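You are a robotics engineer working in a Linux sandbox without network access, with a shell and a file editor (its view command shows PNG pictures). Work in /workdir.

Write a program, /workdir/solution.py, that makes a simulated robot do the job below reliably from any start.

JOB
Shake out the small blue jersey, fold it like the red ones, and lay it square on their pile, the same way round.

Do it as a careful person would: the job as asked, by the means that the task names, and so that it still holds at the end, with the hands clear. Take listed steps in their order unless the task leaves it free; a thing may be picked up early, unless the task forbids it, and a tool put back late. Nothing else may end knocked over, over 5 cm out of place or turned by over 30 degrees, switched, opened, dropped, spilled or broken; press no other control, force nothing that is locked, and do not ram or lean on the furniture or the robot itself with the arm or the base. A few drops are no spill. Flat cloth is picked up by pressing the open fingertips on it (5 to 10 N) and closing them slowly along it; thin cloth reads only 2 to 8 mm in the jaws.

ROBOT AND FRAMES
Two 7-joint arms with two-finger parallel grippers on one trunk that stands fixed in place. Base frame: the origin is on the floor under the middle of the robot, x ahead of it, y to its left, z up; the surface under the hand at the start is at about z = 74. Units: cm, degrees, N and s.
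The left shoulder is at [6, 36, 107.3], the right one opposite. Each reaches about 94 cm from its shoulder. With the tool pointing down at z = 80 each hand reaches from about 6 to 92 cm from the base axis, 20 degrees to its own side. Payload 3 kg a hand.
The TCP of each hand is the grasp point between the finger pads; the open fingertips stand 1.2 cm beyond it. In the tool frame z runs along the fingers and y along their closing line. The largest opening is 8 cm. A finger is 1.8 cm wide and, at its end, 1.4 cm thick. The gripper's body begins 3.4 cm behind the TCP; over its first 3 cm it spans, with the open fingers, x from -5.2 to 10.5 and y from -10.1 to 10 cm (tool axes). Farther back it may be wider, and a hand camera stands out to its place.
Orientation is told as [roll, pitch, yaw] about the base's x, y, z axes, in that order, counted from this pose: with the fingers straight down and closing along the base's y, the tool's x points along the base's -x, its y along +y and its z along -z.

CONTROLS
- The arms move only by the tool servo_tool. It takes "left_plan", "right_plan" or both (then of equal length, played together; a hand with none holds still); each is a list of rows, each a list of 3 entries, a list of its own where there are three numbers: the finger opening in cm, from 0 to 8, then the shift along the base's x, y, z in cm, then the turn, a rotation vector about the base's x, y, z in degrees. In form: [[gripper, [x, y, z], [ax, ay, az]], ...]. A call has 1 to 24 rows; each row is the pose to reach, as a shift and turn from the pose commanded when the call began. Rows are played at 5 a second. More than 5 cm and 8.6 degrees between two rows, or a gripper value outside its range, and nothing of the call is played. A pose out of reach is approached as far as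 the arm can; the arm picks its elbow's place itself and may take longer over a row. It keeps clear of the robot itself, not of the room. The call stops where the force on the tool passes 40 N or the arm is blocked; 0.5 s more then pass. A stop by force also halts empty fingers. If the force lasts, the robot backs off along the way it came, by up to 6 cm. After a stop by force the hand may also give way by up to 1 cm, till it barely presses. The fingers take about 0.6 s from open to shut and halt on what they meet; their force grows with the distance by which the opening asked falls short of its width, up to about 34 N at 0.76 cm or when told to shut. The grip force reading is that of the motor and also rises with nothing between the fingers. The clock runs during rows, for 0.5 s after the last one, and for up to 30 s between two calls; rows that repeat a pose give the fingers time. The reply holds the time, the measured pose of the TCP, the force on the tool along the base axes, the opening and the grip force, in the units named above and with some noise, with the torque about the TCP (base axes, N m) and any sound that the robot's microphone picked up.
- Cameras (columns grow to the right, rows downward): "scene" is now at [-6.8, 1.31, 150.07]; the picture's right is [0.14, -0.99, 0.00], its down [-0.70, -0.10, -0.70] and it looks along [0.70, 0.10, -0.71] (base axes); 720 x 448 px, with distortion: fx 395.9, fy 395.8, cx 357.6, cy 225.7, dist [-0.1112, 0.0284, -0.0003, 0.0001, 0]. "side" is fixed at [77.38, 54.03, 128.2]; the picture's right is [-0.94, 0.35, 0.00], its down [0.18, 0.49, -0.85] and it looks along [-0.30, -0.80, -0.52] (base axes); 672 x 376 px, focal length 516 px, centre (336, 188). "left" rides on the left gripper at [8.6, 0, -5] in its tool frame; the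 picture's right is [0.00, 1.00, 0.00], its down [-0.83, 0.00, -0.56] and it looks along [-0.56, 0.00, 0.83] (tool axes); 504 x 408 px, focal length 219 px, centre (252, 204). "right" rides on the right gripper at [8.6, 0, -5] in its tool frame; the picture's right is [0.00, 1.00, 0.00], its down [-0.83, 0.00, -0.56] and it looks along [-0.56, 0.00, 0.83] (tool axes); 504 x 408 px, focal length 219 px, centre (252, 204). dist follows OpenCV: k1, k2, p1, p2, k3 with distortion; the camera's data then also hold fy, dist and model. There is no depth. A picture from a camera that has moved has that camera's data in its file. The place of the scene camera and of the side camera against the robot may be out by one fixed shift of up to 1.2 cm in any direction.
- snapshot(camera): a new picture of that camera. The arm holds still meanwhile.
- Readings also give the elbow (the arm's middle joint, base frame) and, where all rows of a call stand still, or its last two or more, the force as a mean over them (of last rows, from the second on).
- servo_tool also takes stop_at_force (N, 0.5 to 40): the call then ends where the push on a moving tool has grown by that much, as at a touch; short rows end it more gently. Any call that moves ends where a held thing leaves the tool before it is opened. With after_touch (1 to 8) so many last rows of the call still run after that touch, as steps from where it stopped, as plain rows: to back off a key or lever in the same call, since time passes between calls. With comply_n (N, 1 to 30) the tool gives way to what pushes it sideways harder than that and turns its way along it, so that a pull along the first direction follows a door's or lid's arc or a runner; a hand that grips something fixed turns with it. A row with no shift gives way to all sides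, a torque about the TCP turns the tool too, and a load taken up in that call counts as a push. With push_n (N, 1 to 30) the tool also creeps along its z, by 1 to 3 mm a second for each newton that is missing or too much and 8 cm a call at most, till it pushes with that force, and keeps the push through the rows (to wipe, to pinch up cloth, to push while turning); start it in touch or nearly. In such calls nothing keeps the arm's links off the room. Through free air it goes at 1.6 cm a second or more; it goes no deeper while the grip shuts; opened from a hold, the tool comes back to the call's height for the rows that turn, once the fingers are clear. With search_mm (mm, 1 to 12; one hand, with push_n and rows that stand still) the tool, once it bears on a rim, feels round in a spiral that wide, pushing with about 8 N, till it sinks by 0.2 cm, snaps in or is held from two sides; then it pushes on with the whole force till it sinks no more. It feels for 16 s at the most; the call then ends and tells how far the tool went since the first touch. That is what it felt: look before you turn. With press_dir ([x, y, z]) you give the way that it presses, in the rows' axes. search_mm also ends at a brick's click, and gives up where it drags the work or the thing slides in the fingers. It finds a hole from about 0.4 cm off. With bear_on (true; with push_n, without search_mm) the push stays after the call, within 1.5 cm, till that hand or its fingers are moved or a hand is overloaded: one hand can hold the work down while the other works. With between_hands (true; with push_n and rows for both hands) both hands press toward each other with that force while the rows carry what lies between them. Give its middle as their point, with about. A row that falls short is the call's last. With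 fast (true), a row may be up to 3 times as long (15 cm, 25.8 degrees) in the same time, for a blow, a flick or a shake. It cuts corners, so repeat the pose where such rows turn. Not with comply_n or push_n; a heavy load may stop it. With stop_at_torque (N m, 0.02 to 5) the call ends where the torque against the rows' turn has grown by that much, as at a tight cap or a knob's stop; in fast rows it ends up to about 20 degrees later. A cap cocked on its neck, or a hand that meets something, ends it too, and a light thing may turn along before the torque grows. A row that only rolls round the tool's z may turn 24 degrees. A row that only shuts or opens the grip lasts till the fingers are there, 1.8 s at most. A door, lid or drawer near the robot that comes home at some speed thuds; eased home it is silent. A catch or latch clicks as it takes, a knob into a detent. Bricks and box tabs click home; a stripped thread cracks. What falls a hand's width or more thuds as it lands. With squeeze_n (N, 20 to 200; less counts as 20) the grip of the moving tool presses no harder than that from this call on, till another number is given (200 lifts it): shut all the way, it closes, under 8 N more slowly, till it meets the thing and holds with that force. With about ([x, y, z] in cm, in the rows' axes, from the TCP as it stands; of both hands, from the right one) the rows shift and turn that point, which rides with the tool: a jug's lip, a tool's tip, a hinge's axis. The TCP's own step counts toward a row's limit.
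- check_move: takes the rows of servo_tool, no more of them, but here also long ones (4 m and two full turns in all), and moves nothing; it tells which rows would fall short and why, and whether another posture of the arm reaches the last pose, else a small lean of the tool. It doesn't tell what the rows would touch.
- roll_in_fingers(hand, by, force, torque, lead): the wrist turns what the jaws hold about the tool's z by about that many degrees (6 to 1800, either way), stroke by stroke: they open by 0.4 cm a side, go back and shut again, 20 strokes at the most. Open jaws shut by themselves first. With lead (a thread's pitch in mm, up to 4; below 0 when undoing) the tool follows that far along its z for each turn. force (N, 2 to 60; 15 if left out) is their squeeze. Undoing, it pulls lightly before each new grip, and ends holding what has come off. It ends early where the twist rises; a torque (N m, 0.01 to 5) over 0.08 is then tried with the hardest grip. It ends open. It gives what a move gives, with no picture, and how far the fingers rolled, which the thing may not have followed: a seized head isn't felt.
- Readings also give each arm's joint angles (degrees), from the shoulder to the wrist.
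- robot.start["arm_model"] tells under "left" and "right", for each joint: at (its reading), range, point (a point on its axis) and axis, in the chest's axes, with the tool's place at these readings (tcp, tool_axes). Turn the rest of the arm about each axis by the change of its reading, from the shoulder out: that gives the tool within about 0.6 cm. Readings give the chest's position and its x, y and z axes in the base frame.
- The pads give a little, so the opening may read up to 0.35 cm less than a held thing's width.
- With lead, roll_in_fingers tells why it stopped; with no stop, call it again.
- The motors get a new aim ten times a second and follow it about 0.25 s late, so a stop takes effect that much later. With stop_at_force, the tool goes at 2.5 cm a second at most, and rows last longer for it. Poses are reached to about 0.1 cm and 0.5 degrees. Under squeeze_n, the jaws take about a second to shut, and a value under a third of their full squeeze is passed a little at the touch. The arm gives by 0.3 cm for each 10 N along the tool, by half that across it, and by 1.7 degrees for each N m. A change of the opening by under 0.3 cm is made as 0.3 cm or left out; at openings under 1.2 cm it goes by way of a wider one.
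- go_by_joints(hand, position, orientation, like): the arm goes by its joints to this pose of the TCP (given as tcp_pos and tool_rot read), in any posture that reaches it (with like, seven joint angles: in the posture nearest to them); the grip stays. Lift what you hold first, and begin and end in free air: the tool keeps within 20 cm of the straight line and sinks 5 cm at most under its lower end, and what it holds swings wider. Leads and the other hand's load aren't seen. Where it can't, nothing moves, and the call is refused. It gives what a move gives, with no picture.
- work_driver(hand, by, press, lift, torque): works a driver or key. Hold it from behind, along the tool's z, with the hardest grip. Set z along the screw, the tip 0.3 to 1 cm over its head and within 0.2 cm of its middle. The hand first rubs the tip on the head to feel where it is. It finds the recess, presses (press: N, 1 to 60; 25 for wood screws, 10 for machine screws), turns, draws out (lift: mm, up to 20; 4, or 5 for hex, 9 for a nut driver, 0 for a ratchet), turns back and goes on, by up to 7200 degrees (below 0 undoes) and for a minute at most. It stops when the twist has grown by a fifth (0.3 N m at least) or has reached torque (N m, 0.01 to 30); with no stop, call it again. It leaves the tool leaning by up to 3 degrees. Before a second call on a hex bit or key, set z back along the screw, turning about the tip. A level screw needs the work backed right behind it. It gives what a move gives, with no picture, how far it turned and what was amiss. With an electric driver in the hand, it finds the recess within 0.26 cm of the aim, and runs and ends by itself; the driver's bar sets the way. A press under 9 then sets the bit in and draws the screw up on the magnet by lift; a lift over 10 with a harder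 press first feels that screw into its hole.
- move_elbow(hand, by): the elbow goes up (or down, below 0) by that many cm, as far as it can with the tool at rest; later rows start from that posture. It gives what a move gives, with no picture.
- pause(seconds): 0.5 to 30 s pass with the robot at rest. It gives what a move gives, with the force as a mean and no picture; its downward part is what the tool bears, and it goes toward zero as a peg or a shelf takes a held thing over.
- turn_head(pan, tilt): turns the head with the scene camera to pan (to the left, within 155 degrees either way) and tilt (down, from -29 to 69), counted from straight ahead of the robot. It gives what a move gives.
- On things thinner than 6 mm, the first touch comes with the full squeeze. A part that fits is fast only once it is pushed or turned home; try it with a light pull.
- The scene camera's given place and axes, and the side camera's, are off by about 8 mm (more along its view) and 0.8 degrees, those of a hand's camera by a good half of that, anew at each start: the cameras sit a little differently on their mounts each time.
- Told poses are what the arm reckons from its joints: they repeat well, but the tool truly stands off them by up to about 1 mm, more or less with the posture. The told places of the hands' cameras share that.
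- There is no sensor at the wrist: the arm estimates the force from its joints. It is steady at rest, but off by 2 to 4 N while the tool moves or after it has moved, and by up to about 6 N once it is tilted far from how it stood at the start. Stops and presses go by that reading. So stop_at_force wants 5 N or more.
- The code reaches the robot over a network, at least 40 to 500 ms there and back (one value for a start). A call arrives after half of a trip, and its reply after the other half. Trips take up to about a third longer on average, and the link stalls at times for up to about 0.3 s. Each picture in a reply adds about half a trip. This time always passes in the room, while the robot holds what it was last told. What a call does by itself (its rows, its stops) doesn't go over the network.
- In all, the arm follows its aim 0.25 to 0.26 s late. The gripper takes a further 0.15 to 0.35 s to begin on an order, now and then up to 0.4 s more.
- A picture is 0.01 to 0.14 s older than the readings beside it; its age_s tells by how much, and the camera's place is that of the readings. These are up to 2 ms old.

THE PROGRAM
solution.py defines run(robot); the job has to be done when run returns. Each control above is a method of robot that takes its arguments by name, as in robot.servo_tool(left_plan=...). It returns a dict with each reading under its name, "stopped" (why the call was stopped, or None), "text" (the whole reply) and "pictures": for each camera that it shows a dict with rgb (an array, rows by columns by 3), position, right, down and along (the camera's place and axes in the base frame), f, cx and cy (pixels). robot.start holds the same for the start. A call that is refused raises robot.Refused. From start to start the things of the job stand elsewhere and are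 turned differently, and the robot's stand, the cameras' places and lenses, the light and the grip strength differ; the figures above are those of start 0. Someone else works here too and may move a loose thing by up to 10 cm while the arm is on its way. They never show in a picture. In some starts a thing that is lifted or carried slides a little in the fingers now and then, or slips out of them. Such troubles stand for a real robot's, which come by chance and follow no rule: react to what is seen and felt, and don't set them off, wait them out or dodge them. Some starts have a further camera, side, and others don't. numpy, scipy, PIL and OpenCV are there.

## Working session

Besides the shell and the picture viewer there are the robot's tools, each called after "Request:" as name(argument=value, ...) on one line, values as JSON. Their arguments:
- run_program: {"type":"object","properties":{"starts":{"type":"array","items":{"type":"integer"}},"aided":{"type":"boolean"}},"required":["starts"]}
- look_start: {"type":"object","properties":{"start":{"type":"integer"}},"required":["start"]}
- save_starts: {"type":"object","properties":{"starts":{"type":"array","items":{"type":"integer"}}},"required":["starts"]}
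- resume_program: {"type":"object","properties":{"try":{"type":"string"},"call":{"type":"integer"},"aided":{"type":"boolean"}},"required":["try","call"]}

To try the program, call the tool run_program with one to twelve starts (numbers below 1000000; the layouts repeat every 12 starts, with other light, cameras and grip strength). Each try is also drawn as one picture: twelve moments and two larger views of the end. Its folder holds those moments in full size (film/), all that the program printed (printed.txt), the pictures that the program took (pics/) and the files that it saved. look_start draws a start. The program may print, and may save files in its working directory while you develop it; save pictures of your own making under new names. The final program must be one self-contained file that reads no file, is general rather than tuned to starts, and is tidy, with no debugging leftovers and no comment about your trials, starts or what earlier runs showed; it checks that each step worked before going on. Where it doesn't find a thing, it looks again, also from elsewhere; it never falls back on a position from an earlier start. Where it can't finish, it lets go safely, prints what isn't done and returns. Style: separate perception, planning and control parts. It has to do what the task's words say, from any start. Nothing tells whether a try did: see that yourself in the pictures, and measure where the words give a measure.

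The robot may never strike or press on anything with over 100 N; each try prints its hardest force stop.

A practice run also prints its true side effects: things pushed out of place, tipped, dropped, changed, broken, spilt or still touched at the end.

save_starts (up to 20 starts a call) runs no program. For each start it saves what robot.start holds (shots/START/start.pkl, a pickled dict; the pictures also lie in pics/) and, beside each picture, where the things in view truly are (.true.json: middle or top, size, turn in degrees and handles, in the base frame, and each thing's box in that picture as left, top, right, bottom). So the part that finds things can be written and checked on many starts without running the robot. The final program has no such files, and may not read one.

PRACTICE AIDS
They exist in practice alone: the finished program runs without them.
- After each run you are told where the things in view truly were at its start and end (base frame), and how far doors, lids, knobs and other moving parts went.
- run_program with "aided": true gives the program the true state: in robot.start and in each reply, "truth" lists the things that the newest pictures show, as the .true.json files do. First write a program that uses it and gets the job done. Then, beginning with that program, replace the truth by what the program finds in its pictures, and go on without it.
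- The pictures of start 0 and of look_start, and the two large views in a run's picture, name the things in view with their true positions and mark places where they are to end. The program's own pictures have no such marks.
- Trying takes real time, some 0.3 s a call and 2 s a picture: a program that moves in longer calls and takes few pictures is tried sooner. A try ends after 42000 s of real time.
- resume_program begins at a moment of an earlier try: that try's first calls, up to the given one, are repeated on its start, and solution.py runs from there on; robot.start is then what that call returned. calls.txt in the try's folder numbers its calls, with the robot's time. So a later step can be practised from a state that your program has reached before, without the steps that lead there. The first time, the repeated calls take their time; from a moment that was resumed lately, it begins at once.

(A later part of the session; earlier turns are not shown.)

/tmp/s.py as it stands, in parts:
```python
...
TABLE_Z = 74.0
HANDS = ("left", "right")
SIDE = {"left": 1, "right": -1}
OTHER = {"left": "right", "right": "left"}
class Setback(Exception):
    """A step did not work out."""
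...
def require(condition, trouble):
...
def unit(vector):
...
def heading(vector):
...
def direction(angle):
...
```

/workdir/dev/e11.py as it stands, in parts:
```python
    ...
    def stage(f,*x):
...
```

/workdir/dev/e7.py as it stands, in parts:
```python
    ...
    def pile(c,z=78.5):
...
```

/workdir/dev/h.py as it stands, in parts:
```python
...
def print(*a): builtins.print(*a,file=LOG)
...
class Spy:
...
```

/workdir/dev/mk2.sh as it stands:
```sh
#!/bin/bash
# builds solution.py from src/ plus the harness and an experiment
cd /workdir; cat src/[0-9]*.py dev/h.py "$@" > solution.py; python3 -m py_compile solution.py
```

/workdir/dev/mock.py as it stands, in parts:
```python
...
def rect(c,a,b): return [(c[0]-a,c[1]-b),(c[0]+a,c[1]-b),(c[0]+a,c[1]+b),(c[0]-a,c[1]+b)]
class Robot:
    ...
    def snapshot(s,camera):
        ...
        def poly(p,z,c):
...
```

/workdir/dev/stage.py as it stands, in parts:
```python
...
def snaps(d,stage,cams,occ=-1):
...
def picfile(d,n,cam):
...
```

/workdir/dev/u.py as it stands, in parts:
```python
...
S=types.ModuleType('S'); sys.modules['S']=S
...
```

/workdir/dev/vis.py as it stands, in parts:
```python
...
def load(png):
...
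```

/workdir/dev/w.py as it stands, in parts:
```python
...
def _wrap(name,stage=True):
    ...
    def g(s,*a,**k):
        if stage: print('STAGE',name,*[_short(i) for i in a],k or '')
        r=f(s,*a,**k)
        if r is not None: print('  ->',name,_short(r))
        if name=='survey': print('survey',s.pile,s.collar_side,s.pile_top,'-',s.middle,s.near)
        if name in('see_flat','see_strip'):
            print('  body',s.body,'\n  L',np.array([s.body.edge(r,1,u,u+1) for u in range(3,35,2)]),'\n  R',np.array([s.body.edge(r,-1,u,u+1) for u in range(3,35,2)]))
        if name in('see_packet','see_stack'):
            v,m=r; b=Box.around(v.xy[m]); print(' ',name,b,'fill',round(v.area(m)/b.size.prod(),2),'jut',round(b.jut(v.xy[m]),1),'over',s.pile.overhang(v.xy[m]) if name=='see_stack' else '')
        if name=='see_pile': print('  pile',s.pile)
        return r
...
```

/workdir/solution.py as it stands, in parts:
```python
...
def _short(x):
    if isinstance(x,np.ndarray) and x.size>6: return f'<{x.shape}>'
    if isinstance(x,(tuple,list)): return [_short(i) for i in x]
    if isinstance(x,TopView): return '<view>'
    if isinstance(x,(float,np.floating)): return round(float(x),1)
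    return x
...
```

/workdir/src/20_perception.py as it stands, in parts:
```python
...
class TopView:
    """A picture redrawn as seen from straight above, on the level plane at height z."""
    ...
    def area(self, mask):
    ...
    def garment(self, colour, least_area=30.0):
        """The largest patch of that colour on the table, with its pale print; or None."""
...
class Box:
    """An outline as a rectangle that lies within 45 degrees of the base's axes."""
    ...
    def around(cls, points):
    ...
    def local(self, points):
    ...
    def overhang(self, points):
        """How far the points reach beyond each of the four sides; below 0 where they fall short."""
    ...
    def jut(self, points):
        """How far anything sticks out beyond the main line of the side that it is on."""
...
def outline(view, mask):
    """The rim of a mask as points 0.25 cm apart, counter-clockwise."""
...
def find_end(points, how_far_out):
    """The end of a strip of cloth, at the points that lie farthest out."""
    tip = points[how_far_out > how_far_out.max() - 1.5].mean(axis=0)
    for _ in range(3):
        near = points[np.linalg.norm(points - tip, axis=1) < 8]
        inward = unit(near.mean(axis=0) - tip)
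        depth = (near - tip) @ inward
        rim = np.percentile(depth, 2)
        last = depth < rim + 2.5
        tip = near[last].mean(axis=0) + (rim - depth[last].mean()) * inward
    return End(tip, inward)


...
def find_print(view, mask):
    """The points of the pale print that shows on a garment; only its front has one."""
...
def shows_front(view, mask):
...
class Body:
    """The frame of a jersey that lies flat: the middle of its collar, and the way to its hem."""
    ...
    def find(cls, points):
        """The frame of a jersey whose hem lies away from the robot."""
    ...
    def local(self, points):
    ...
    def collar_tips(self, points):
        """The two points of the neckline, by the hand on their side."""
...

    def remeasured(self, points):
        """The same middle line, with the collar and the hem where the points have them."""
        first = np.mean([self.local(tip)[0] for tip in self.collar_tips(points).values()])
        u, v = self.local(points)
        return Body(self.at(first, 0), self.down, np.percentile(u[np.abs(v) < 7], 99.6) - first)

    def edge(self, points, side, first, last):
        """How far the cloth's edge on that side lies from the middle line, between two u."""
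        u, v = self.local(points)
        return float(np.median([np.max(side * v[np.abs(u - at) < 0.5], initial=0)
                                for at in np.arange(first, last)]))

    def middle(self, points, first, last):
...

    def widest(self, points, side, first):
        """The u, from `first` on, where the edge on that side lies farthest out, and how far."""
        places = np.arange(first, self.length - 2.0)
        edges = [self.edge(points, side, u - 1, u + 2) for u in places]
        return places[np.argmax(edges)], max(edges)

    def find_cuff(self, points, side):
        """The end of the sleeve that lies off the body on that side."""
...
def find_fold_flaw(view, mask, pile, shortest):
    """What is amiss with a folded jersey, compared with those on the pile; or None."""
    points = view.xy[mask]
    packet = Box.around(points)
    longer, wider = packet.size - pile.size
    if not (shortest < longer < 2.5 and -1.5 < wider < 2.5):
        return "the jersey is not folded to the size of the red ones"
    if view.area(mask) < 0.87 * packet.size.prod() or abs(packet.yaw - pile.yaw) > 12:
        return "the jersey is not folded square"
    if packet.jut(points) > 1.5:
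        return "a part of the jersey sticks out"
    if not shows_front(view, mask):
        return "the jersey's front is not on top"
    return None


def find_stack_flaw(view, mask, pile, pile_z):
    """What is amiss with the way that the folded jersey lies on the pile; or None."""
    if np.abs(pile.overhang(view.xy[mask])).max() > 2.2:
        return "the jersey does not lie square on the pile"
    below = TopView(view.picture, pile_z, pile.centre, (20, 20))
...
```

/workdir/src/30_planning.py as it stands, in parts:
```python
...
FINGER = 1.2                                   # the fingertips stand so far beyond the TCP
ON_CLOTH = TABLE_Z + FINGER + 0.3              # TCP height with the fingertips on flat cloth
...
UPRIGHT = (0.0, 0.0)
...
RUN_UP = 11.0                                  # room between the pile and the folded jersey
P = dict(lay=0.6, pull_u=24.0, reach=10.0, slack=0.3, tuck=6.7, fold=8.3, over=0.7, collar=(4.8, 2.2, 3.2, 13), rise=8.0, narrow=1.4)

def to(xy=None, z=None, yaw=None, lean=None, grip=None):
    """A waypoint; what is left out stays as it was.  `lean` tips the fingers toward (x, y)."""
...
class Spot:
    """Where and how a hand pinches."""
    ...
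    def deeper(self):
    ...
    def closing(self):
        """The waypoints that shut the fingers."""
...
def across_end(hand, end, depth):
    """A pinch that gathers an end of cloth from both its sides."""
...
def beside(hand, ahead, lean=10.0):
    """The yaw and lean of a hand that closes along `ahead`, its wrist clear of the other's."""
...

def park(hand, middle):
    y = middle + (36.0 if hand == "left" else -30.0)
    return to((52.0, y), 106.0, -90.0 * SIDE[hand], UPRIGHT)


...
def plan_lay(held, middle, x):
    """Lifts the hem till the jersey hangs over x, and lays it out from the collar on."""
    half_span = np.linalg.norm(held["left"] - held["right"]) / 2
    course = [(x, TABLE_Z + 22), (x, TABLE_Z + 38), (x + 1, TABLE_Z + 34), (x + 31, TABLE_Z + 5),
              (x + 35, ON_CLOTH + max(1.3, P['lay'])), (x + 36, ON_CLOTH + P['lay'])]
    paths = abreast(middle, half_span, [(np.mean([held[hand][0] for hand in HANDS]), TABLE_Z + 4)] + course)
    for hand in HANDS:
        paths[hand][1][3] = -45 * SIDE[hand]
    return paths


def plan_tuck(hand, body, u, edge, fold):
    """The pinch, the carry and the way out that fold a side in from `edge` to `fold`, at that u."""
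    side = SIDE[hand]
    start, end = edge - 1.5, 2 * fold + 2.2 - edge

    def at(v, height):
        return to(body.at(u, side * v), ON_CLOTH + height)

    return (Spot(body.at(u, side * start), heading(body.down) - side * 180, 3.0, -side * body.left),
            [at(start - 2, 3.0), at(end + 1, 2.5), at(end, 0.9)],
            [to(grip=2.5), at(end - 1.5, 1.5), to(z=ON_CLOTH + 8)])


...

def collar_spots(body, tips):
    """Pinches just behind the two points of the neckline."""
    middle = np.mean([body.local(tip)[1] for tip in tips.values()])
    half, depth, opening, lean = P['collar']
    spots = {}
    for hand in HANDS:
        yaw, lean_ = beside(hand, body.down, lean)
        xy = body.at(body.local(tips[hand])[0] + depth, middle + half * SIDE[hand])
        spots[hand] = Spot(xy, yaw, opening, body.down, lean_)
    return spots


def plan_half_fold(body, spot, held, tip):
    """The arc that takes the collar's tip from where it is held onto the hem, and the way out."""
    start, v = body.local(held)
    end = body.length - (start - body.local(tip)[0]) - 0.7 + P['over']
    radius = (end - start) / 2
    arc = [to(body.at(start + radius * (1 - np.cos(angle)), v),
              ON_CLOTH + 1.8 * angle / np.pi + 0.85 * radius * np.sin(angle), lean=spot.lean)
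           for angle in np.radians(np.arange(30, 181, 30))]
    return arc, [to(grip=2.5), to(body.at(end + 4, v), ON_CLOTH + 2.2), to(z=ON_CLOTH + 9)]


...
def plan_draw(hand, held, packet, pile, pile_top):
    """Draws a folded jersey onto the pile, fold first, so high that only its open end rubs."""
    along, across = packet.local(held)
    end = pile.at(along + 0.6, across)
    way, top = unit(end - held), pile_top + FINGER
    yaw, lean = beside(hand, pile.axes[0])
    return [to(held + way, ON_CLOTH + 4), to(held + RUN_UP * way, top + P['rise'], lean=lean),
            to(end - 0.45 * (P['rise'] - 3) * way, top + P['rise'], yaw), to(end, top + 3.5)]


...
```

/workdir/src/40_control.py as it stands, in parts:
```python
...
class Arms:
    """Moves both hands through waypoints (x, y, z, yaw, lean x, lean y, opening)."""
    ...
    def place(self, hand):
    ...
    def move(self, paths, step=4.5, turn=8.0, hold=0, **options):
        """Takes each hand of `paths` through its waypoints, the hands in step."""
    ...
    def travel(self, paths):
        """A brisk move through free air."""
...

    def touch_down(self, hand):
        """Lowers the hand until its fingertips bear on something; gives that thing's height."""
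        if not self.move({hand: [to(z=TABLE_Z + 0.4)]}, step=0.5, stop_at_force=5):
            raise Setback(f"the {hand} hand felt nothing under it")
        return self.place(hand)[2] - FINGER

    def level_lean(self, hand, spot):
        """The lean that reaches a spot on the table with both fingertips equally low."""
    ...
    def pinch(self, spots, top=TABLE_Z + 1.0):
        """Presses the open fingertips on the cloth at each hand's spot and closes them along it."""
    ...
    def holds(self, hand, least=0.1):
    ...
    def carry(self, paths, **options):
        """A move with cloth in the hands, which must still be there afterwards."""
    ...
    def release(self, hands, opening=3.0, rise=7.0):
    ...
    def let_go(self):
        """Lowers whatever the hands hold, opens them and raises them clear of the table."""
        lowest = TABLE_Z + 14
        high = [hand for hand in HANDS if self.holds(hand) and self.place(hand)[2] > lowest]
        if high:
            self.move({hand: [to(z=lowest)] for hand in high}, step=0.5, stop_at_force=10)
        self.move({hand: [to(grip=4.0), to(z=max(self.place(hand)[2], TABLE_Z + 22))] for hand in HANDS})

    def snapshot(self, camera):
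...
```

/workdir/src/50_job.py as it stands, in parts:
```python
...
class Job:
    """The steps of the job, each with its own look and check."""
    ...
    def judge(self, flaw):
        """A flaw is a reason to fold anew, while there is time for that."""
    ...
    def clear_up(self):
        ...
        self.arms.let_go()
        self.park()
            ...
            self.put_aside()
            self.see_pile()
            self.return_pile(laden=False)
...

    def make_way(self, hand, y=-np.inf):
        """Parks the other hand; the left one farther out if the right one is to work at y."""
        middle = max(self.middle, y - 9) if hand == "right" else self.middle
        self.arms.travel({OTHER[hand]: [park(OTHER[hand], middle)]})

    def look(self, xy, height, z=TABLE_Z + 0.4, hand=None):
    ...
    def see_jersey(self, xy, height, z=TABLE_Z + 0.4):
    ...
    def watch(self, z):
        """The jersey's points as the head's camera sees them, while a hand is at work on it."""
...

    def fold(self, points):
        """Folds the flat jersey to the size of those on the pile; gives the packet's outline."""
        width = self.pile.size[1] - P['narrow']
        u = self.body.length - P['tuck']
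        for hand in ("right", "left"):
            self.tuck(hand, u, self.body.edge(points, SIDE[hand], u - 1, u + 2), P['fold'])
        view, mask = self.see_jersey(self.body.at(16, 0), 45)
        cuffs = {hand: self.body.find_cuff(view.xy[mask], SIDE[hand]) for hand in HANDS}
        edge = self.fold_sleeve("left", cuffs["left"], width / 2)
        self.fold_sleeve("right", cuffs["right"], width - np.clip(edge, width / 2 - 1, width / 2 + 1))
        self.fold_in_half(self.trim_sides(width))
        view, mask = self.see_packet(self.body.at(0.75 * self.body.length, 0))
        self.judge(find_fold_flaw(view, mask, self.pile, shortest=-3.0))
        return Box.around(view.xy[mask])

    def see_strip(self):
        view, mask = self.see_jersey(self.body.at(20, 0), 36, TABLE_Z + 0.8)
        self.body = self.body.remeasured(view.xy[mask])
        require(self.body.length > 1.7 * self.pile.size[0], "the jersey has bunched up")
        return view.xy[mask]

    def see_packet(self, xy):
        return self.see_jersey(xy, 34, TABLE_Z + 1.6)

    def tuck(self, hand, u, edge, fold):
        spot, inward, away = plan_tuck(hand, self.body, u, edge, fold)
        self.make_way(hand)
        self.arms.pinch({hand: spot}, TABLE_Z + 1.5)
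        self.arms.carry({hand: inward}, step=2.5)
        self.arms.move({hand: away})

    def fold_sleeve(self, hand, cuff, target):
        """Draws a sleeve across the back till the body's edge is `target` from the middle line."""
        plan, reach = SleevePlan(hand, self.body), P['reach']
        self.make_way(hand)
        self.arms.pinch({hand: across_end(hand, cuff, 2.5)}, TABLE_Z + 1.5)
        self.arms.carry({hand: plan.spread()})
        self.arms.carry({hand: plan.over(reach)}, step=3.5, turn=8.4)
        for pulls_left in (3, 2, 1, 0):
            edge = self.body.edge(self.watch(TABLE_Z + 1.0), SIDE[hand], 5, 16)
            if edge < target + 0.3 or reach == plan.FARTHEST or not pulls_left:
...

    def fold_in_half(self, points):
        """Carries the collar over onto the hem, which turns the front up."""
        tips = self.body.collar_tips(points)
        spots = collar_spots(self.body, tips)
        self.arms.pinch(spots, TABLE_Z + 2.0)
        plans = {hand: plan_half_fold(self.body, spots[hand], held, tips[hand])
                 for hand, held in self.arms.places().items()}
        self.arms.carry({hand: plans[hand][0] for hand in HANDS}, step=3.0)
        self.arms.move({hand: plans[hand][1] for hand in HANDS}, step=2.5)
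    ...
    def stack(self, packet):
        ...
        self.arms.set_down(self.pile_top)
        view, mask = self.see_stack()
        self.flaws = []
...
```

```bash
cd /workdir; python3 - <<'E'
import re
def sub(f,a,b):
    s=open(f).read(); assert s.count(a)==1,(f,a,s.count(a)); open(f,'w').write(s.replace(a,b))
p='src/20_perception.py'
sub(p,'''    def remeasured(self, points):
        """The same middle line, with the collar and the hem where the points have them."""
        first = np.mean([self.local(tip)[0] for tip in self.collar_tips(points).values()])
        u, v = self.local(points)
        return Body(self.at(first, 0), self.down, np.percentile(u[np.abs(v) < 7], 99.6) - first)
''','''    def remeasured(self, points):
        """The frame that runs the same way, with the collar and the hem where the points have them."""
        body = replace(self, collar=np.mean(list(self.collar_tips(points).values()), axis=0))
        u, v = body.local(points)
        return replace(body, length=np.percentile(u[np.abs(v) < 7], 99.6))

    def midway(self, points):
        """The frame that runs midway between the edges of a jersey whose sides are folded in."""
        upper, lower = (self.at(u, self.middle(points, u - 5, u + 5)) for u in (9, self.length - 7))
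        down = unit(lower - upper)
        return Body(upper - ((upper - self.collar) @ down) * down, down, self.length)
''')
sub(p,'''    def widest(self, points, side, first):
        """The u, from `first` on, where the edge on that side lies farthest out, and how far."""
        places = np.arange(first, self.length - 2.0)
        edges = [self.edge(points, side, u - 1, u + 2) for u in places]
        return places[np.argmax(edges)], max(edges)

''','')
sub(p,'''    if not shows_front(view, mask):
        return "the jersey's front is not on top"
    return None
''','''    if not shows_front(view, mask):
        return "the jersey's front is not on top"
    motif = Box.around(find_print(view, mask))
    if abs(packet.local(motif.centre)[1]) > 1.4 or abs(motif.yaw - packet.yaw) > 8:
        return "the jersey's collar is not in the middle"
    if motif.size[1] < 0.8 * pile.size[1]:
        return "the jersey's front is not smooth"
    return None
''')
p='src/30_planning.py'
sub(p,"P = dict(lay=0.6, pull_u=24.0, reach=10.0, slack=0.3, tuck=6.7, fold=8.3, over=0.7, collar=(4.8, 2.2, 3.2, 13), rise=8.0, narrow=1.4)",
"P = dict(tuck=6.7, fold=8.0, spread=29.5, short=2.0, exit=(2.5, 1.8, 2.2), rise=8.0, slant=35.0, ease=0.5)")
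sub(p,'''def park(hand, middle):
    y = middle + (36.0 if hand == "left" else -30.0)
    return to((52.0, y), 106.0, -90.0 * SIDE[hand], UPRIGHT)
''','''def park(hand, middle, others=()):
    """The waypoint where a hand waits, farther out if the other one comes near it at those y."""
    side = SIDE[hand]
    nearest, farthest = (36.0, 60.0) if hand == "left" else (30.0, 36.0)
    out = max([nearest] + [side * (y - middle) + 27.0 for y in others])
    return to((52.0, middle + side * min(out, farthest)), TABLE_Z + 32, -90.0 * side, UPRIGHT)
''')
sub(p,"(x + 35, ON_CLOTH + max(1.3, P['lay'])), (x + 36, ON_CLOTH + P['lay'])]","(x + 36, ON_CLOTH + 1.8)]")
s=open(p).read()
a=s.index('def plan_tuck'); b=s.index('def collar_spots')
s=s[:a]+'''def plan_tuck(hand, body, points, half_width):
    """The pinch, the carry and the way out that fold in a side near the hem; None if it is in."""
    side, u = SIDE[hand], body.length - P['tuck']
    edge = body.edge(points, side, u - 1, u + 2)
    start, end = edge - 1.5, 2 * half_width + 2.2 - edge
    if edge < half_width + 3.0:
        return None

    def at(v, height):
        return to(body.at(u, side * v), ON_CLOTH + height)

    return (Spot(body.at(u, side * start), heading(body.down) - side * 180, 3.0, -side * body.left),
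            [at(start - 2, 3.0), at(end + 1, 2.5), at(end, 0.9)],
            [to(grip=2.5), at(end - 1.5, 1.5), to(z=ON_CLOTH + 8)])


class SleevePlan:
    """The paths of a hand that folds in the sleeve on its side, and the body's edge with it.

    Drawn straight across the back, the sleeve pulls the armpit in; drawn aslant, the shoulder.
    """

    SHOULDER = np.array([4.5, 3.5])            # (u, v) of the shoulder's tip once it is folded in
    REACH = (10.5, 16.5)                       # the cuff's way past the middle line, least and most
    LENGTH = (25.5, 29.0)                      # the cuff's distance from the shoulder, likewise

    def __init__(self, hand, body):
        self.side, self.body = SIDE[hand], body

    def at(self, u, v, height, yaw=None):
        yaw = None if yaw is None else heading(self.body.down) + self.side * yaw
        return to(self.body.at(u, self.side * v), ON_CLOTH + height, yaw, UPRIGHT)

    def spread(self):
        return [to(z=ON_CLOTH + 4), self.at(7, P['spread'], 6.5, -85), self.at(20.5, P['spread'], 7, -125)]

    def over(self):
        return [self.at(20.5, 22, 14, -145), self.at(20.5, 10, 17, -165), self.at(19, -8, 6.5, -205)]

    def across(self, reach):
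        return [self.at(19, -reach, 4)]

    def aslant(self, length):
        return [self.at(*(self.SHOULDER + length * direction(-P['slant'])), 4)]

    def along(self, length):
        """Swings the cuff round the shoulder, so that the sleeve lies along the back."""
        way = direction(-np.degrees(np.arcsin(7.8 / length)))
        return [self.at(*(self.SHOULDER + length * way), 1.6, -200)]


'''+s[b:]
s=s.replace('''    half, depth, opening, lean = P['collar']
    spots = {}
    for hand in HANDS:
        yaw, lean_ = beside(hand, body.down, lean)
        xy = body.at(body.local(tips[hand])[0] + depth, middle + half * SIDE[hand])
        spots[hand] = Spot(xy, yaw, opening, body.down, lean_)
''','''    spots = {}
    for hand in HANDS:
        yaw, lean = beside(hand, body.down, 13.0)
        xy = body.at(body.local(tips[hand])[0] + 2.2, middle + 4.8 * SIDE[hand])
        spots[hand] = Spot(xy, yaw, 3.2, body.down, lean)
''')
s=s.replace("end = body.length - (start - body.local(tip)[0]) - 0.7 + P['over']","end = body.length - (start - body.local(tip)[0]) - 0.7 - P['short']")
s=s.replace("ON_CLOTH + 1.8 * angle / np.pi","ON_CLOTH + P['exit'][1] * angle / np.pi")
s=s.replace("return arc, [to(grip=2.5), to(body.at(end + 4, v), ON_CLOTH + 2.2), to(z=ON_CLOTH + 9)]","return arc, [to(grip=P['exit'][0]), to(body.at(end + 5, v), ON_CLOTH + P['exit'][2]), to(z=ON_CLOTH + 9)]")
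s=s.replace("end = pile.at(along + 0.6, across)","end = pile.at(along, across)")
open(p,'w').write(s)

p='src/40_control.py'
sub(p,'''    def touch_down(self, hand):
        """Lowers the hand until its fingertips bear on something; gives that thing's height."""
        if not self.move({hand: [to(z=TABLE_Z + 0.4)]}, step=0.5, stop_at_force=5):
            raise Setback(f"the {hand} hand felt nothing under it")
        return self.place(hand)[2] - FINGER
''','''    def touch_down(self, hand, lowest):
        """Lowers the hand till it touches, to `lowest` at most; gives the z at which it presses."""
        touched = self.move({hand: [to(z=lowest)]}, step=0.5, stop_at_force=5)
        z = self.place(hand)[2]
        return min(z, max(z - 0.2, lowest)) if touched else z
''')
sub(p,'''        for _ in range(3):
            self.move({hand: [to(spot.xy, top + FINGER + 0.5, lean=self.level_lean(hand, spot))]
                       for hand, spot in spots.items()})
            for hand in spots:
                self.touch_down(hand)
            self.move({hand: [to(z=self.place(hand)[2] - 0.2)] + spot.closing() for hand, spot in spots.items()})
            spots = {hand: spot.deeper() for hand, spot in spots.items() if not self.holds(hand, 0.15)}
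''','''        for gap in (0.1, 0.0, -0.5):           # between the fingertips and the bare table
            self.move({hand: [to(spot.xy, top + FINGER + 0.5, lean=self.level_lean(hand, spot))]
                       for hand, spot in spots.items()})
            pressing = {hand: self.touch_down(hand, TABLE_Z + FINGER + gap) for hand in spots}
            with suppress(Setback):            # what counts is whether the jaws hold cloth
                self.move({hand: [to(z=pressing[hand])] + spot.closing() for hand, spot in spots.items()})
            spots = {hand: spot.deeper() for hand, spot in spots.items() if not self.holds(hand, 0.15)}
''')
sub(p,'''        """Lowers whatever the hands hold, opens them and raises them clear of the table."""''','''        """Lowers whatever the hands hold, opens them, and takes them up and apart."""''')
sub(p,'''        self.move({hand: [to(grip=4.0), to(z=max(self.place(hand)[2], TABLE_Z + 22))] for hand in HANDS})
''','''        apart = np.clip(15 - (self.place("left") - self.place("right"))[1] / 2, 0, 8)
        self.move({hand: [to(grip=4.0), to(xy + (0, SIDE[hand] * apart), max(self.place(hand)[2], lowest + 8))]
                   for hand, xy in self.places().items()})
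''')

p='src/50_job.py'
sub(p,'''    def make_way(self, hand, y=-np.inf):
        """Parks the other hand; the left one farther out if the right one is to work at y."""
        middle = max(self.middle, y - 9) if hand == "right" else self.middle
        self.arms.travel({OTHER[hand]: [park(OTHER[hand], middle)]})
''','''    def make_way(self, hand, *ys):
        """Parks the other hand, clear of where this one is and of those y that it is to go to."""
        self.arms.travel({OTHER[hand]: [park(OTHER[hand], self.middle, [self.arms.place(hand)[1], *ys])]})
''')
s=open(p).read()
a=s.index('    def fold(self, points):'); b=s.index('    def fold_in_half')
s=s[:a]+'''    def fold(self, points):
        """Folds the flat jersey to the size of those on the pile; gives the packet's outline."""
        half_width = self.pile.size[1] / 2 - 0.7
        for hand in ("right", "left"):
            self.tuck(hand, points, half_width)
        points = self.see_back()
        for hand in ("left", "right"):
            self.fold_sleeve(hand, self.body.find_cuff(points, SIDE[hand]), half_width)
            points = self.see_back()
            if self.tuck(hand, points, half_width):      # the sleeve may have drawn the side open
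                points = self.see_back()
        self.fold_in_half(points)
        view, mask = self.see_packet(self.body.at(0.75 * self.body.length, 0))
        self.judge(find_fold_flaw(view, mask, self.pile, shortest=-3.0))
        return Box.around(view.xy[mask])

    def see_back(self):
        view, mask = self.see_jersey(self.body.at(17, 0), 42, TABLE_Z + 0.7)
        self.body = self.body.remeasured(view.xy[mask])
        require(self.body.length > 1.7 * self.pile.size[0], "the jersey has bunched up")
        return view.xy[mask]

    def see_packet(self, xy):
        return self.see_jersey(xy, 34, TABLE_Z + 1.6)

    def tuck(self, hand, points, half_width):
        """Folds in the lower part of that side, unless it lies folded in; tells whether it did."""
        plan = plan_tuck(hand, self.body, points, P['fold'])
        if plan:
            spot, inward, away = plan
            self.make_way(hand)
            self.arms.pinch({hand: spot}, TABLE_Z + 1.5)
            self.arms.carry({hand: inward}, step=2.5)
            self.arms.move({hand: away})
        return bool(plan)

    def fold_sleeve(self, hand, cuff, half_width):
        """Draws a sleeve over the back till the body's edge is `half_width` from the middle line."""
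        plan = SleevePlan(hand, self.body)
        self.make_way(hand)
        self.arms.pinch({hand: across_end(hand, cuff, 2.5)}, TABLE_Z + 1.5)
        self.arms.carry({hand: plan.spread()})
        self.arms.carry({hand: plan.over()}, step=3.5, turn=8.4)
        self.draw_in(hand, plan.across, plan.REACH, (10, 18), half_width + 0.2)
        length = self.draw_in(hand, plan.aslant, plan.LENGTH, (4, 10), half_width + P['ease'])
        self.arms.carry({hand: plan.along(length)}, step=3)
        self.arms.release([hand], 4.0)

    def draw_in(self, hand, path, limits, span, goal):
        """Draws ever farther along `path` till the edge within that span of u has come in to `goal`."""
        amount, most = limits
        for pulls_left in (3, 2, 1, 0):
            self.arms.carry({hand: path(amount)}, step=2.5)
            excess = self.body.edge(self.watch(TABLE_Z + 1.0), SIDE[hand], *span) - goal
            if excess < 0.3 or amount == most or not pulls_left:
                return amount
            amount = min(most, amount + 1.6 * excess)

'''+s[b:]
s=s.replace('''        tips = self.body.collar_tips(points)
        spots = collar_spots(self.body, tips)
        self.arms.pinch(spots, TABLE_Z + 2.0)
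        plans = {hand: plan_half_fold(self.body, spots[hand], held, tips[hand])
''','''        tips = self.body.collar_tips(points)
        body = self.body.midway(points)
        spots = collar_spots(body, tips)
        self.arms.pinch(spots, TABLE_Z + 2.0)
        plans = {hand: plan_half_fold(body, spots[hand], held, tips[hand])
''')
open(p,'w').write(s)
E
grep -n "park(" src/50_job.py; grep -h "edge " keep/019/{25,26,27,28,29,30,31,33}/log.txt | tr -d '\n' | fold -w 200; echo; grep -h "edge " keep/014/*/log.txt | tr -d '\n' | fold -w 200 | head
```

```text
39:        self.park()
53:        self.park()
58:            self.park()
62:    def park(self):
63:        self.arms.travel({hand: [park(hand, self.middle)] for hand in HANDS})
67:        self.arms.travel({OTHER[hand]: [park(OTHER[hand], self.middle, [self.arms.place(hand)[1], *ys])]})
74:            paths[OTHER[hand]] = [park(OTHER[hand], self.middle)]
80:        self.park()
158:            self.arms.travel({other: [park(other, self.middle + (8 if other == "left" else 0))]})
309:        self.arms.travel({"right": near, "left": [park("left", self.middle + 8)]})
  edge 1 10.8  edge 1 8.8  edge 1 7.8  edge -1 9.0  edge -1 8.8  edge -1 8.4  edge 1 9.5  edge 1 8.5  edge 1 8.3  edge -1 9.5  edge -1 8.3  edge 1 8.4  edge -1 9.8  edge -1 8.5  edge -1 7.8  edge 1 10
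.1  edge 1 8.4  edge 1 8.2  edge -1 10.0  edge -1 7.8  edge 1 10.0  edge 1 8.2  edge -1 10.9  edge -1 7.9  edge 1 9.9  edge 1 8.7  edge 1 8.3  edge -1 9.1  edge -1 7.7  edge 1 9.3  edge 1 8.3  edge -1
 9.9  edge -1 8.7  edge -1 7.9  edge 1 9.0  edge 1 8.3  edge -1 9.1  edge -1 8.4  edge -1 8.2  edge -1 7.8
```

```bash
cd /workdir; cat > /tmp/a.py <<'E'
exec(open('/workdir/dev/stage.py').read())
ims=[]
for k in [28,29,30,31,26,33]:
    d=f'/workdir/keep/019/{k}'; L=open(d+'/log.txt').read()
    m=re.findall(r'body Body\(collar=array\(\[([^\]]*)\]\), down=array\(\[([^\]]*)\]\)',L)
    s=snaps(d,'see_flat',('right','left','scene'))
    v=S.TopView(load(picfile(d,*s[0])),74.4,(63,middle(d))); pts=v.xy[v.garment(S.is_blue)]; body=S.Body.find(pts)
    v=S.TopView(load(picfile(d,*s[-1])),74.4,body.at(16,0)); shift=pts.mean(0)-v.xy[v.garment(S.is_blue)].mean(0)
    for occ,side in((0,1),(1,-1)):
        for n,c in snaps(d,'fold_sleeve',('scene',),occ):
            v=S.TopView(load(picfile(d,n,c)),75,body.at(16,0)); p=v.xy[v.garment(S.is_blue)]+shift
            hand=re.findall(r'  #(\d+) t=.*? [LR] \[([^\]]*)\]',L); at=[np.array(b.split(),float) for a,b in hand if int(a)<n][-1]
            u,w=body.local(at[:2])
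            print(k,side,f'u{u:.0f} reach{abs(w):.1f}',np.array([body.edge(p,side,u,u+1) for u in range(3,25,2)]))
print('u                      ',np.arange(3,25,2.))
E
python3 /tmp/a.py
```

```text
28 1 u21 reach9.9 [ 7.6  9.4 10.6 10.8 10.4  9.5  8.3  8.3  8.7  8.9  8.9]
28 1 u21 reach13.1 [6.8 8.  9.  8.8 8.4 7.7 7.7 8.1 8.5 8.7 9. ]
28 1 u21 reach13.7 [6.8 7.8 8.6 8.6 8.2 7.3 7.7 8.1 8.5 8.7 8.9]
28 -1 u21 reach10.0 [ 7.6  9.6 10.4 10.4 10.   8.9  8.3  8.3  8.3  8.7  8.9]
28 -1 u21 reach13.3 [7.4 8.6 8.6 8.  7.4 6.9 6.3 6.3 6.5 6.9 7.1]
29 1 u21 reach10.0 [ 7.   9.  10.1 10.3 10.2  9.8  8.7  9.1 10.  10.8 11.5]
29 1 u21 reach13.1 [ 6.2  7.6  8.5  8.7  8.4  8.   7.1  7.9  8.6  9.4 10.3]
29 -1 u21 reach10.0 [ 9.2 10.4 11.1 11.3 11.   9.8  9.5  9.5  9.4  8.9  8.5]
29 -1 u21 reach14.6 [7.4 7.6 7.9 7.9 7.8 7.8 7.9 8.1 8.2 8.3 8.3]
30 1 u21 reach9.9 [ 9.6  9.9 10.3 10.3  9.9  9.1  9.1  9.2  9.4 10.2 11.4]
30 1 u21 reach13.1 [9.2 9.3 9.3 8.9 8.5 8.7 8.9 9.  9.4 9.6 9.6]
30 1 u21 reach14.2 [8.4 8.9 8.7 8.1 7.9 8.1 8.5 8.6 9.  9.6 9.8]
30 -1 u21 reach10.1 [9.6 9.9 9.5 9.3 8.7 8.3 8.3 8.  8.  8.4 9. ]
30 -1 u21 reach12.3 [8.4 8.5 8.1 7.9 7.5 7.3 7.3 7.6 8.  7.8 8.2]
31 1 u21 reach10.0 [8.4 8.9 9.1 9.3 9.4 9.4 9.  8.7 8.9 9.1 9.1]
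31 1 u21 reach11.9 [8.  8.3 8.3 8.3 8.2 7.8 8.2 8.7 9.1 9.1 8.9]
31 -1 u21 reach10.0 [10.2 11.1 11.1 10.3  9.8  8.8  8.2  8.7  9.3  9.5  9.6]
31 -1 u21 reach13.2 [8.6 9.3 9.5 9.1 8.  6.6 6.4 7.1 7.7 8.5 8.8]
31 -1 u21 reach14.6 [8.2 8.9 8.9 8.5 7.  5.8 5.8 6.3 6.9 7.9 8.4]
26 1 u24 reach10.0 [9.7 9.9 9.7 9.5 9.3 8.9 9.5 9.7 9.5 9.5 9.1]
26 1 u24 reach12.2 [9.1 9.3 9.1 8.7 8.3 7.9 8.5 8.7 8.9 9.1 9.1]
26 1 u24 reach12.6 [8.9 9.1 8.9 8.5 8.1 7.7 8.5 8.7 8.9 8.9 8.9]
26 -1 u24 reach10.0 [9.7 9.9 9.7 9.5 9.1 8.9 8.5 8.7 9.3 9.5 9.9]
26 -1 u24 reach12.3 [8.3 8.5 8.5 8.3 8.1 7.7 7.5 7.1 7.9 8.5 8.9]
33 1 u27 reach9.9 [ 8.7  9.1  8.8  8.7  9.   8.9  9.4  9.9 10.2 10.5 10.3]
33 1 u27 reach11.4 [ 7.9  8.4  8.2  8.3  8.4  8.3  8.8  9.1  9.4 10.  10.5]
33 -1 u27 reach10.0 [ 8.1  8.8  9.1  9.2  9.1  9.3  9.4  9.7 10.   9.9  9.7]
33 -1 u27 reach12.0 [7.3 7.8 8.1 8.4 8.4 8.7 9.  9.5 9.8 9.7 9.5]
33 -1 u27 reach12.9 [6.7 7.2 7.7 8.  8.2 8.5 9.  9.3 9.4 9.3 0. ]
33 -1 u27 reach13.5 [6.5 6.8 7.3 7.8 7.8 8.5 8.8 9.1 9.2 9.  0. ]
u                       [ 3.  5.  7.  9. 11. 13. 15. 17. 19. 21. 23.]
```

```bash
cd /workdir; python3 - <<'E'
def sub(f,a,b):
    s=open(f).read(); assert s.count(a)==1,(f,a,s.count(a)); open(f,'w').write(s.replace(a,b))
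p='src/30_planning.py'
sub(p,"REACH = (10.5, 16.5)","REACH = (10.0, 15.0)")
sub(p,"LENGTH = (25.5, 29.0)","LENGTH = (26.0, 29.0)")
sub(p,"self.at(19, -8, 6.5, -205)]","self.at(20, -8, 6.0, -205)]")
sub(p,"self.at(19, -reach, 4)","self.at(20, -reach, 4)")
sub('src/50_job.py',"plan.REACH, (10, 18), half_width + 0.2)","plan.REACH, (13, 21), half_width + 0.2)")
E
cat > dev/w.py <<'E'

# ---- logging wrappers
def _short(x):
    if isinstance(x,np.ndarray) and x.size>6: return f'<{x.shape}>'
    if isinstance(x,(tuple,list)): return [_short(i) for i in x]
    if isinstance(x,TopView): return '<view>'
    if isinstance(x,(float,np.floating)): return round(float(x),1)
    if callable(x): return x.__name__
    return x
def _prof(s,r): return f"  L {np.array([s.body.edge(r,1,u,u+1) for u in range(3,35,2)])}\n  R {np.array([s.body.edge(r,-1,u,u+1) for u in range(3,35,2)])}"
def _wrap(name,stage=True):
    f=getattr(Job,name)
    def g(s,*a,**k):
        if stage: print('STAGE',name,*[_short(i) for i in a],k or '')
        r=f(s,*a,**k)
        if r is not None: print('  ->',name,_short(r))
        if name=='survey': print('survey',s.pile,s.collar_side,s.pile_top,'-',s.middle,s.near)
        if name=='draw_in': print('  drawn',a[1].__name__,round(r,1))
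        if name=='tuck' and r: print('  tucked',a[0])
        if name in('see_flat','see_back'): print('  body',s.body,'\n'+_prof(s,r))
        if name=='watch': print('\n'.join('      w'+l for l in _prof(s,r).split('\n')))
        if name in('see_packet','see_stack'):
            v,m=r; b=Box.around(v.xy[m]); pr=find_print(v,m); p=Box.around(pr) if len(pr)>50 else b
            print(' ',name,b.centre,b.size,round(b.yaw,1),'fill',round(v.area(m)/b.size.prod(),2),'jut',round(b.jut(v.xy[m]),1),'print',round(len(pr)*.04),p.size,b.local(p.centre),round(p.yaw-b.yaw),'over',s.pile.overhang(v.xy[m]) if name=='see_stack' else '')
        if name=='see_pile': print('  pile',s.pile)
        return r
    setattr(Job,name,g)
for _n in 'survey take_cuffs shake_out lay_flat see_flat see_back tuck fold_sleeve fold_in_half fetch_pile see_stack return_pile put_aside clear_up see_packet'.split(): _wrap(_n)
for _n in 'take_an_end trail see_pile draw_in watch'.split(): _wrap(_n,False)
E
python3 - <<'E'
import pickle
print({k:list(map(float,pickle.load(open(f'/workdir/shots/{k}/start.pkl','rb'))['left_tcp_pos'][:2])) for k in range(36,48)})
print({k:'side' in pickle.load(open(f'/workdir/shots/{k}/start.pkl','rb'))['pictures'] for k in range(36,48)})
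E
cat dev/mock.py
```

```text
{36: [50.84, 20.31], 37: [51.34, 26.8], 38: [51.08, 10.23], 39: [53.56, 19.58], 40: [62.36, 22.48], 41: [52.41, 13.82], 42: [51.1, 29.7], 43: [64.23, 25.65], 44: [57.68, 10.28], 45: [44.79, 27.08], 46: [51.28, 21.3], 47: [63.95, 15.69]}
{36: True, 37: True, 38: True, 39: True, 40: True, 41: True, 42: True, 43: True, 44: True, 45: True, 46: True, 47: True}
"""kinematic dry run: cloth is a polygon chosen by the calling method.  FAULT=faceup|stack|fold|slip in env"""
import sys,pickle,inspect,os,numpy as np,cv2
from scipy.spatial.transform import Rotation as R
os.makedirs('/tmp/mock',exist_ok=True); os.chdir('/tmp/mock')
if os.path.exists('log.txt'): os.remove('log.txt')
import types; M=types.ModuleType('M'); sys.modules['M']=M
exec(compile(open('/workdir/solution.py').read(),'solution.py','exec'),M.__dict__)
FAULT=os.environ.get('FAULT','')
PILE={0:(67.5,-40.6),1:(62.5,-35.6),2:(67.5,-50.6),3:(67.5,-40.6),4:(72.5,-40.6),5:(72.5,-50.6),6:(67.5,-35.6),7:(67.5,-40.6),8:(67.5,-50.6),9:(62.5,-35.6),10:(67.5,-40.6),11:(72.5,-50.6)}
def rect(c,a,b): return [(c[0]-a,c[1]-b),(c[0]+a,c[1]-b),(c[0]+a,c[1]+b),(c[0]-a,c[1]+b)]
class Robot:
    class Refused(Exception): pass
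    def __init__(s,k):
        s.start=pickle.load(open(f'/workdir/shots/{k}/start.pkl','rb')); s.st=dict(s.start); s.t=0; s.k=k; s.on=False; s.seen=set(); s.state='heap'
        s.scene=pickle.load(open('/workdir/shots/0/start.pkl','rb'))['pictures']['scene']; s.pile=np.array(PILE[k%12])
    def reply(s,stopped=None):
        s.t+=0.85; r=dict(s.st); r.update(time=s.t,stopped=stopped,pictures={}); return r
    def job(s):
        names=[];j=None;f=sys._getframe()
        while f:
            names.append(f.f_code.co_name)
            if isinstance(f.f_locals.get('self'),M.Job): j=f.f_locals['self']
            f=f.f_back
        return names,j
    def once(s,name):
        if name in FAULT and name not in s.seen: s.seen.add(name); return True
    def servo_tool(s,fast=False,stop_at_force=None,**k):
        stop=None; names,j=s.job()
        for n_,st in (('shake_out','shaken'),('lay_flat','flat'),('fold_sleeve','strip'),('fold_in_half','packet'),('set_down','on'),('put_aside','aside'),('trail','heap')):
            if n_ in names and ('carry' in names or n_=='set_down') and not (n_=='lay_flat' and 'see_flat' in names): s.state=st
        for h in ('left','right'):
            pl=k.get(h+'_plan')
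            if not pl: continue
            assert len(pl)<=24
            p0=np.array(s.st[h+'_tcp_pos']); r0=R.from_euler('xyz',s.st[h+'_tool_rot'],degrees=True); a=np.zeros(3); b=R.identity(); n=0
            for g,d,t in pl:
                n+=1; assert 0<=g<=8
                t=R.from_rotvec(t,degrees=True)
                assert np.linalg.norm(d-a)<=(15 if fast else 5),('step',d,a); assert np.degrees((t*b.inv()).magnitude())<=(25.8 if fast else 8.6),('turn',np.degrees((t*b.inv()).magnitude()))
                a=np.array(d); b=t
                if stop_at_force and ('touch_down' in names and (p0+a)[2]<75.6 or 'set_down' in names and (p0+a)[2]<81.5): stop='touch'; break
                assert (p0+a)[2]>74.8,('low',p0+a)
            s.st[h+'_tcp_pos']=list(p0+a); s.st[h+'_tool_rot']=list((b*r0).as_euler('xyz',degrees=True)); s.st[h+'_gripper_width']=max(g,.5)
            if 'fold_sleeve' in names and 'carry' in names and s.once('slip'): s.st[h+'_gripper_width']=0.0
        s.t+=n*.2; return s.reply(stop)
    def turn_head(s,**k): s.t+=1; return s.reply()
    def pause(s,seconds): s.t+=seconds; return s.reply()
    def snapshot(s,camera):
        names,j=s.job(); s.t+=.5
        if camera in('scene','side'): pic=dict(s.scene); pic.pop('dist',0)
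        else:
            r=R.from_euler('xyz',s.st[camera+'_tool_rot'],degrees=True).as_matrix()@np.diag([-1,1,-1])
            pic=dict(position=np.array(s.st[camera+'_tcp_pos'])+r@[8.6,0,-5],right=r@[0,1,0],down=r@[-.83,0,-.56],along=r@[-.56,0,.83],f=219,cx=252,cy=204,rgb=np.zeros((408,504,3)))
        im=np.zeros(pic['rgb'].shape,np.uint8); im[:]=(90,90,90)
        def poly(p,z,c):
            p=np.array(p,float); p=np.concatenate([np.linspace(p[i],p[(i+1)%len(p)],20) for i in range(len(p))])
            u,v,ok=M.project(pic,np.c_[p,np.full(len(p),z)]); ok.any() and cv2.fillPoly(im,[(np.c_[u,v][ok]*16).astype(np.int32)],c,cv2.LINE_AA,4)
        m=j.middle if j else 0; P0=np.array(PILE[s.k%12]); poly(rect(P0+(-2,41),35,60),74,(140,103,62))
        pile=j.pile.centre if j and j.pile is not None and j.home is not None else P0
        poly(rect(pile,8.8,8.8),77.6,(150,40,35)); poly(rect(pile-(1.6,0),3,4),78.6,(200,190,180))
        has=lambda *n:any(x in names for x in n); B=(50,70,110); W=(200,190,180); x=(j.near+8.5 if j and j.near else 46); xp=x+26.5
        sym=lambda pts:[(x+u,m+v) for u,v in pts]+[(x+u,m-v) for u,v in pts[::-1]]
        if has('trail'):
            h=[h for h in('left','right') if s.st[h+'_gripper_width']<1][0]; y=s.st[h+'_tcp_pos'][1]; poly(rect((52,y-np.sign(y-m)*12),2.5,10),74.4,B)
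        elif s.state=='heap': poly([(62,-8),(78,-6),(72,12),(60,6),(61,2),(59.5,0),(61.5,-2)],74.4,B)
        elif s.state=='aside': poly(np.array([(62,-8),(78,-6),(72,12),(60,6),(61,2),(59.5,0),(61.5,-2)])+(-5,m+26),74.4,B)
        elif s.state=='shaken': poly(rect((49,m),11,12.5),74.4,B)
        elif s.state=='flat':
            poly(sym([(0,4.5),(4.5,14),(-8,20),(-6,24.5),(13,17),(15,14),(35.5,12.5)]),74.4,B)
            if has('see_flat') and not has('watch') and s.once('faceup'): poly(rect((x+10,m),4,7),74.4,W)
        elif s.state=='strip': poly(sym([(0,4.5),(2,8.5),(28,8.5),(35.5,9)]),74.4,B)
        elif s.state=='on':
            c=pile+((3,0) if has('see_stack') and s.once('stack') else 0); poly(rect(c,9,9),80.6,B); poly(rect(c,3,4),80.6,W)
        else: poly(rect((xp,m),9,11.5 if has('fold') and s.once('fold') else 9),75.6,B); poly(rect((xp,m),3,4),75.6,W)
        pic['rgb']=im; return dict(pictures={camera:pic})
P0_=dict(getattr(M,'P',{}))
for k in map(int,sys.argv[1:]):
    if P0_: M.P.clear(); M.P.update(P0_)
    r=Robot(k); M.run(r); print(k,'t',round(r.t))
```

```bash
cd /workdir; python3 - <<'E'
s=open('dev/mock.py').read()
s=s.replace("poly(rect(c,3,4),80.6,W)","[poly(rect(c+(d,0),.7,7.5),80.6,W) for d in(-4,0,4)]").replace("poly(rect((xp,m),3,4),75.6,W)","[poly(rect((xp+d,m),.7,7.5),75.6,W) for d in(-4,0,4)]")
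s=s.replace("        for h in ('left','right'):\n            pl=","        if s.state=='strip' and 'fold_sleeve' in names and 'carry' in names and 'left_plan' in k: s.state='half'\n        for h in ('left','right'):\n            pl=")
s=s.replace("        elif s.state=='strip':","        elif s.state=='half': poly([(x+u,m+v) for u,v in [(0,4.5),(2,8.5),(28,8.5 if s.k%2 else 12),(35.5,9),(35.5,-9),(28,-8.5),(15,-13),(13,-17),(-6,-24.5),(-8,-20),(4.5,-14),(0,-4.5)]],74.4,B)\n        elif s.state=='strip':")
open('dev/mock.py','w').write(s)
E
cat > dev/e14.py <<'E'
STARTS={36: [50.84, 20.31], 37: [51.34, 26.8], 38: [51.08, 10.23], 39: [53.56, 19.58], 40: [62.36, 22.48], 41: [52.41, 13.82], 42: [51.1, 29.7], 43: [64.23, 25.65], 44: [57.68, 10.28], 45: [44.79, 27.08], 46: [51.28, 21.3], 47: [63.95, 15.69]}
EA=(2.5,1.8,2.2); EB=(1.3,1.3,1.1); EC=(1.4,2.0,2.0)
V={36:dict(spread=29.5,tuck=6.7,slant=35.,short=1.3,exit=EA,rise=8.),
   37:dict(spread=27.0,tuck=6.7,slant=35.,short=2.0,exit=EB,rise=10.),
   38:dict(spread=29.5,tuck=8.2,slant=35.,short=2.7,exit=EC,rise=8.),
   39:dict(spread=27.0,tuck=8.2,slant=35.,short=2.0,exit=EA,rise=10.),
   40:dict(spread=29.5,tuck=6.7,slant=29.,short=2.7,exit=EB,rise=8.),
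   41:dict(spread=27.0,tuck=6.7,slant=29.,short=1.3,exit=EC,rise=10.),
   42:dict(spread=29.5,tuck=8.2,slant=29.,short=2.7,exit=EA,rise=10.),
   43:dict(spread=27.0,tuck=8.2,slant=29.,short=1.3,exit=EB,rise=8.),
   44:dict(spread=29.5,tuck=6.7,slant=35.,short=2.0,exit=EC,rise=10.,fold=7.6),
   45:dict(spread=27.0,tuck=6.7,slant=29.,short=2.0,exit=EA,rise=8.,fold=7.6),
   46:dict(spread=29.5,tuck=8.2,slant=29.,short=2.0,exit=EB,rise=10.,fold=7.6),
   47:dict(spread=27.0,tuck=8.2,slant=35.,short=2.0,exit=EC,rise=8.,fold=7.6)}
_run=run
def run(robot):
    import traceback
    k=min(STARTS,key=lambda i:np.linalg.norm(np.subtract(STARTS[i],robot.start['left_tcp_pos'][:2]))); robot=Spy(robot); robot.joints=True
    P.update(V[k]); print(k,P)
    cam='side' if 'side' in robot.start['pictures'] else 'scene'
    keep={n:getattr(Job,n) for n in('judge','see_flat','take_an_end','RETRY_UNTIL')}; carry=Arms.carry; st=dict(snap=False)
    def c2(s,paths,**o):
        try: carry(s,paths,**o)
        finally:
            if st['snap']: s.snapshot(cam)
    def judge(s,flaw): print('JUDGE',flaw)
    def see_flat(s):
        st['snap']=False; r=keep['see_flat'](s); st['snap']=True
        return r
    def take_an_end(s,face_up):
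        st['snap']=False
        return keep['take_an_end'](s,face_up)
    Arms.carry=c2; Job.judge=judge; Job.see_flat=see_flat; Job.take_an_end=take_an_end; Job.RETRY_UNTIL=150
    try: _run(robot)
    except Exception: print(traceback.format_exc())
    finally:
        Arms.carry=carry
        for n,f in keep.items(): setattr(Job,n,f)
E
dev/mk2.sh dev/w.py dev/e14.py && python3 dev/mock.py 36 37 38 39 40 41 42 43 44 45 46 47; grep -i "setback\|Traceback\|done\|JUDGE\|Error" /tmp/mock/log.txt | sort | uniq -c
```

```text
36 t 305
37 t 285
38 t 306
39 t 285
40 t 305
41 t 288
42 t 304
43 t 285
44 t 307
45 t 285
46 t 305
47 t 288
     12 Done.
     24 JUDGE None
```

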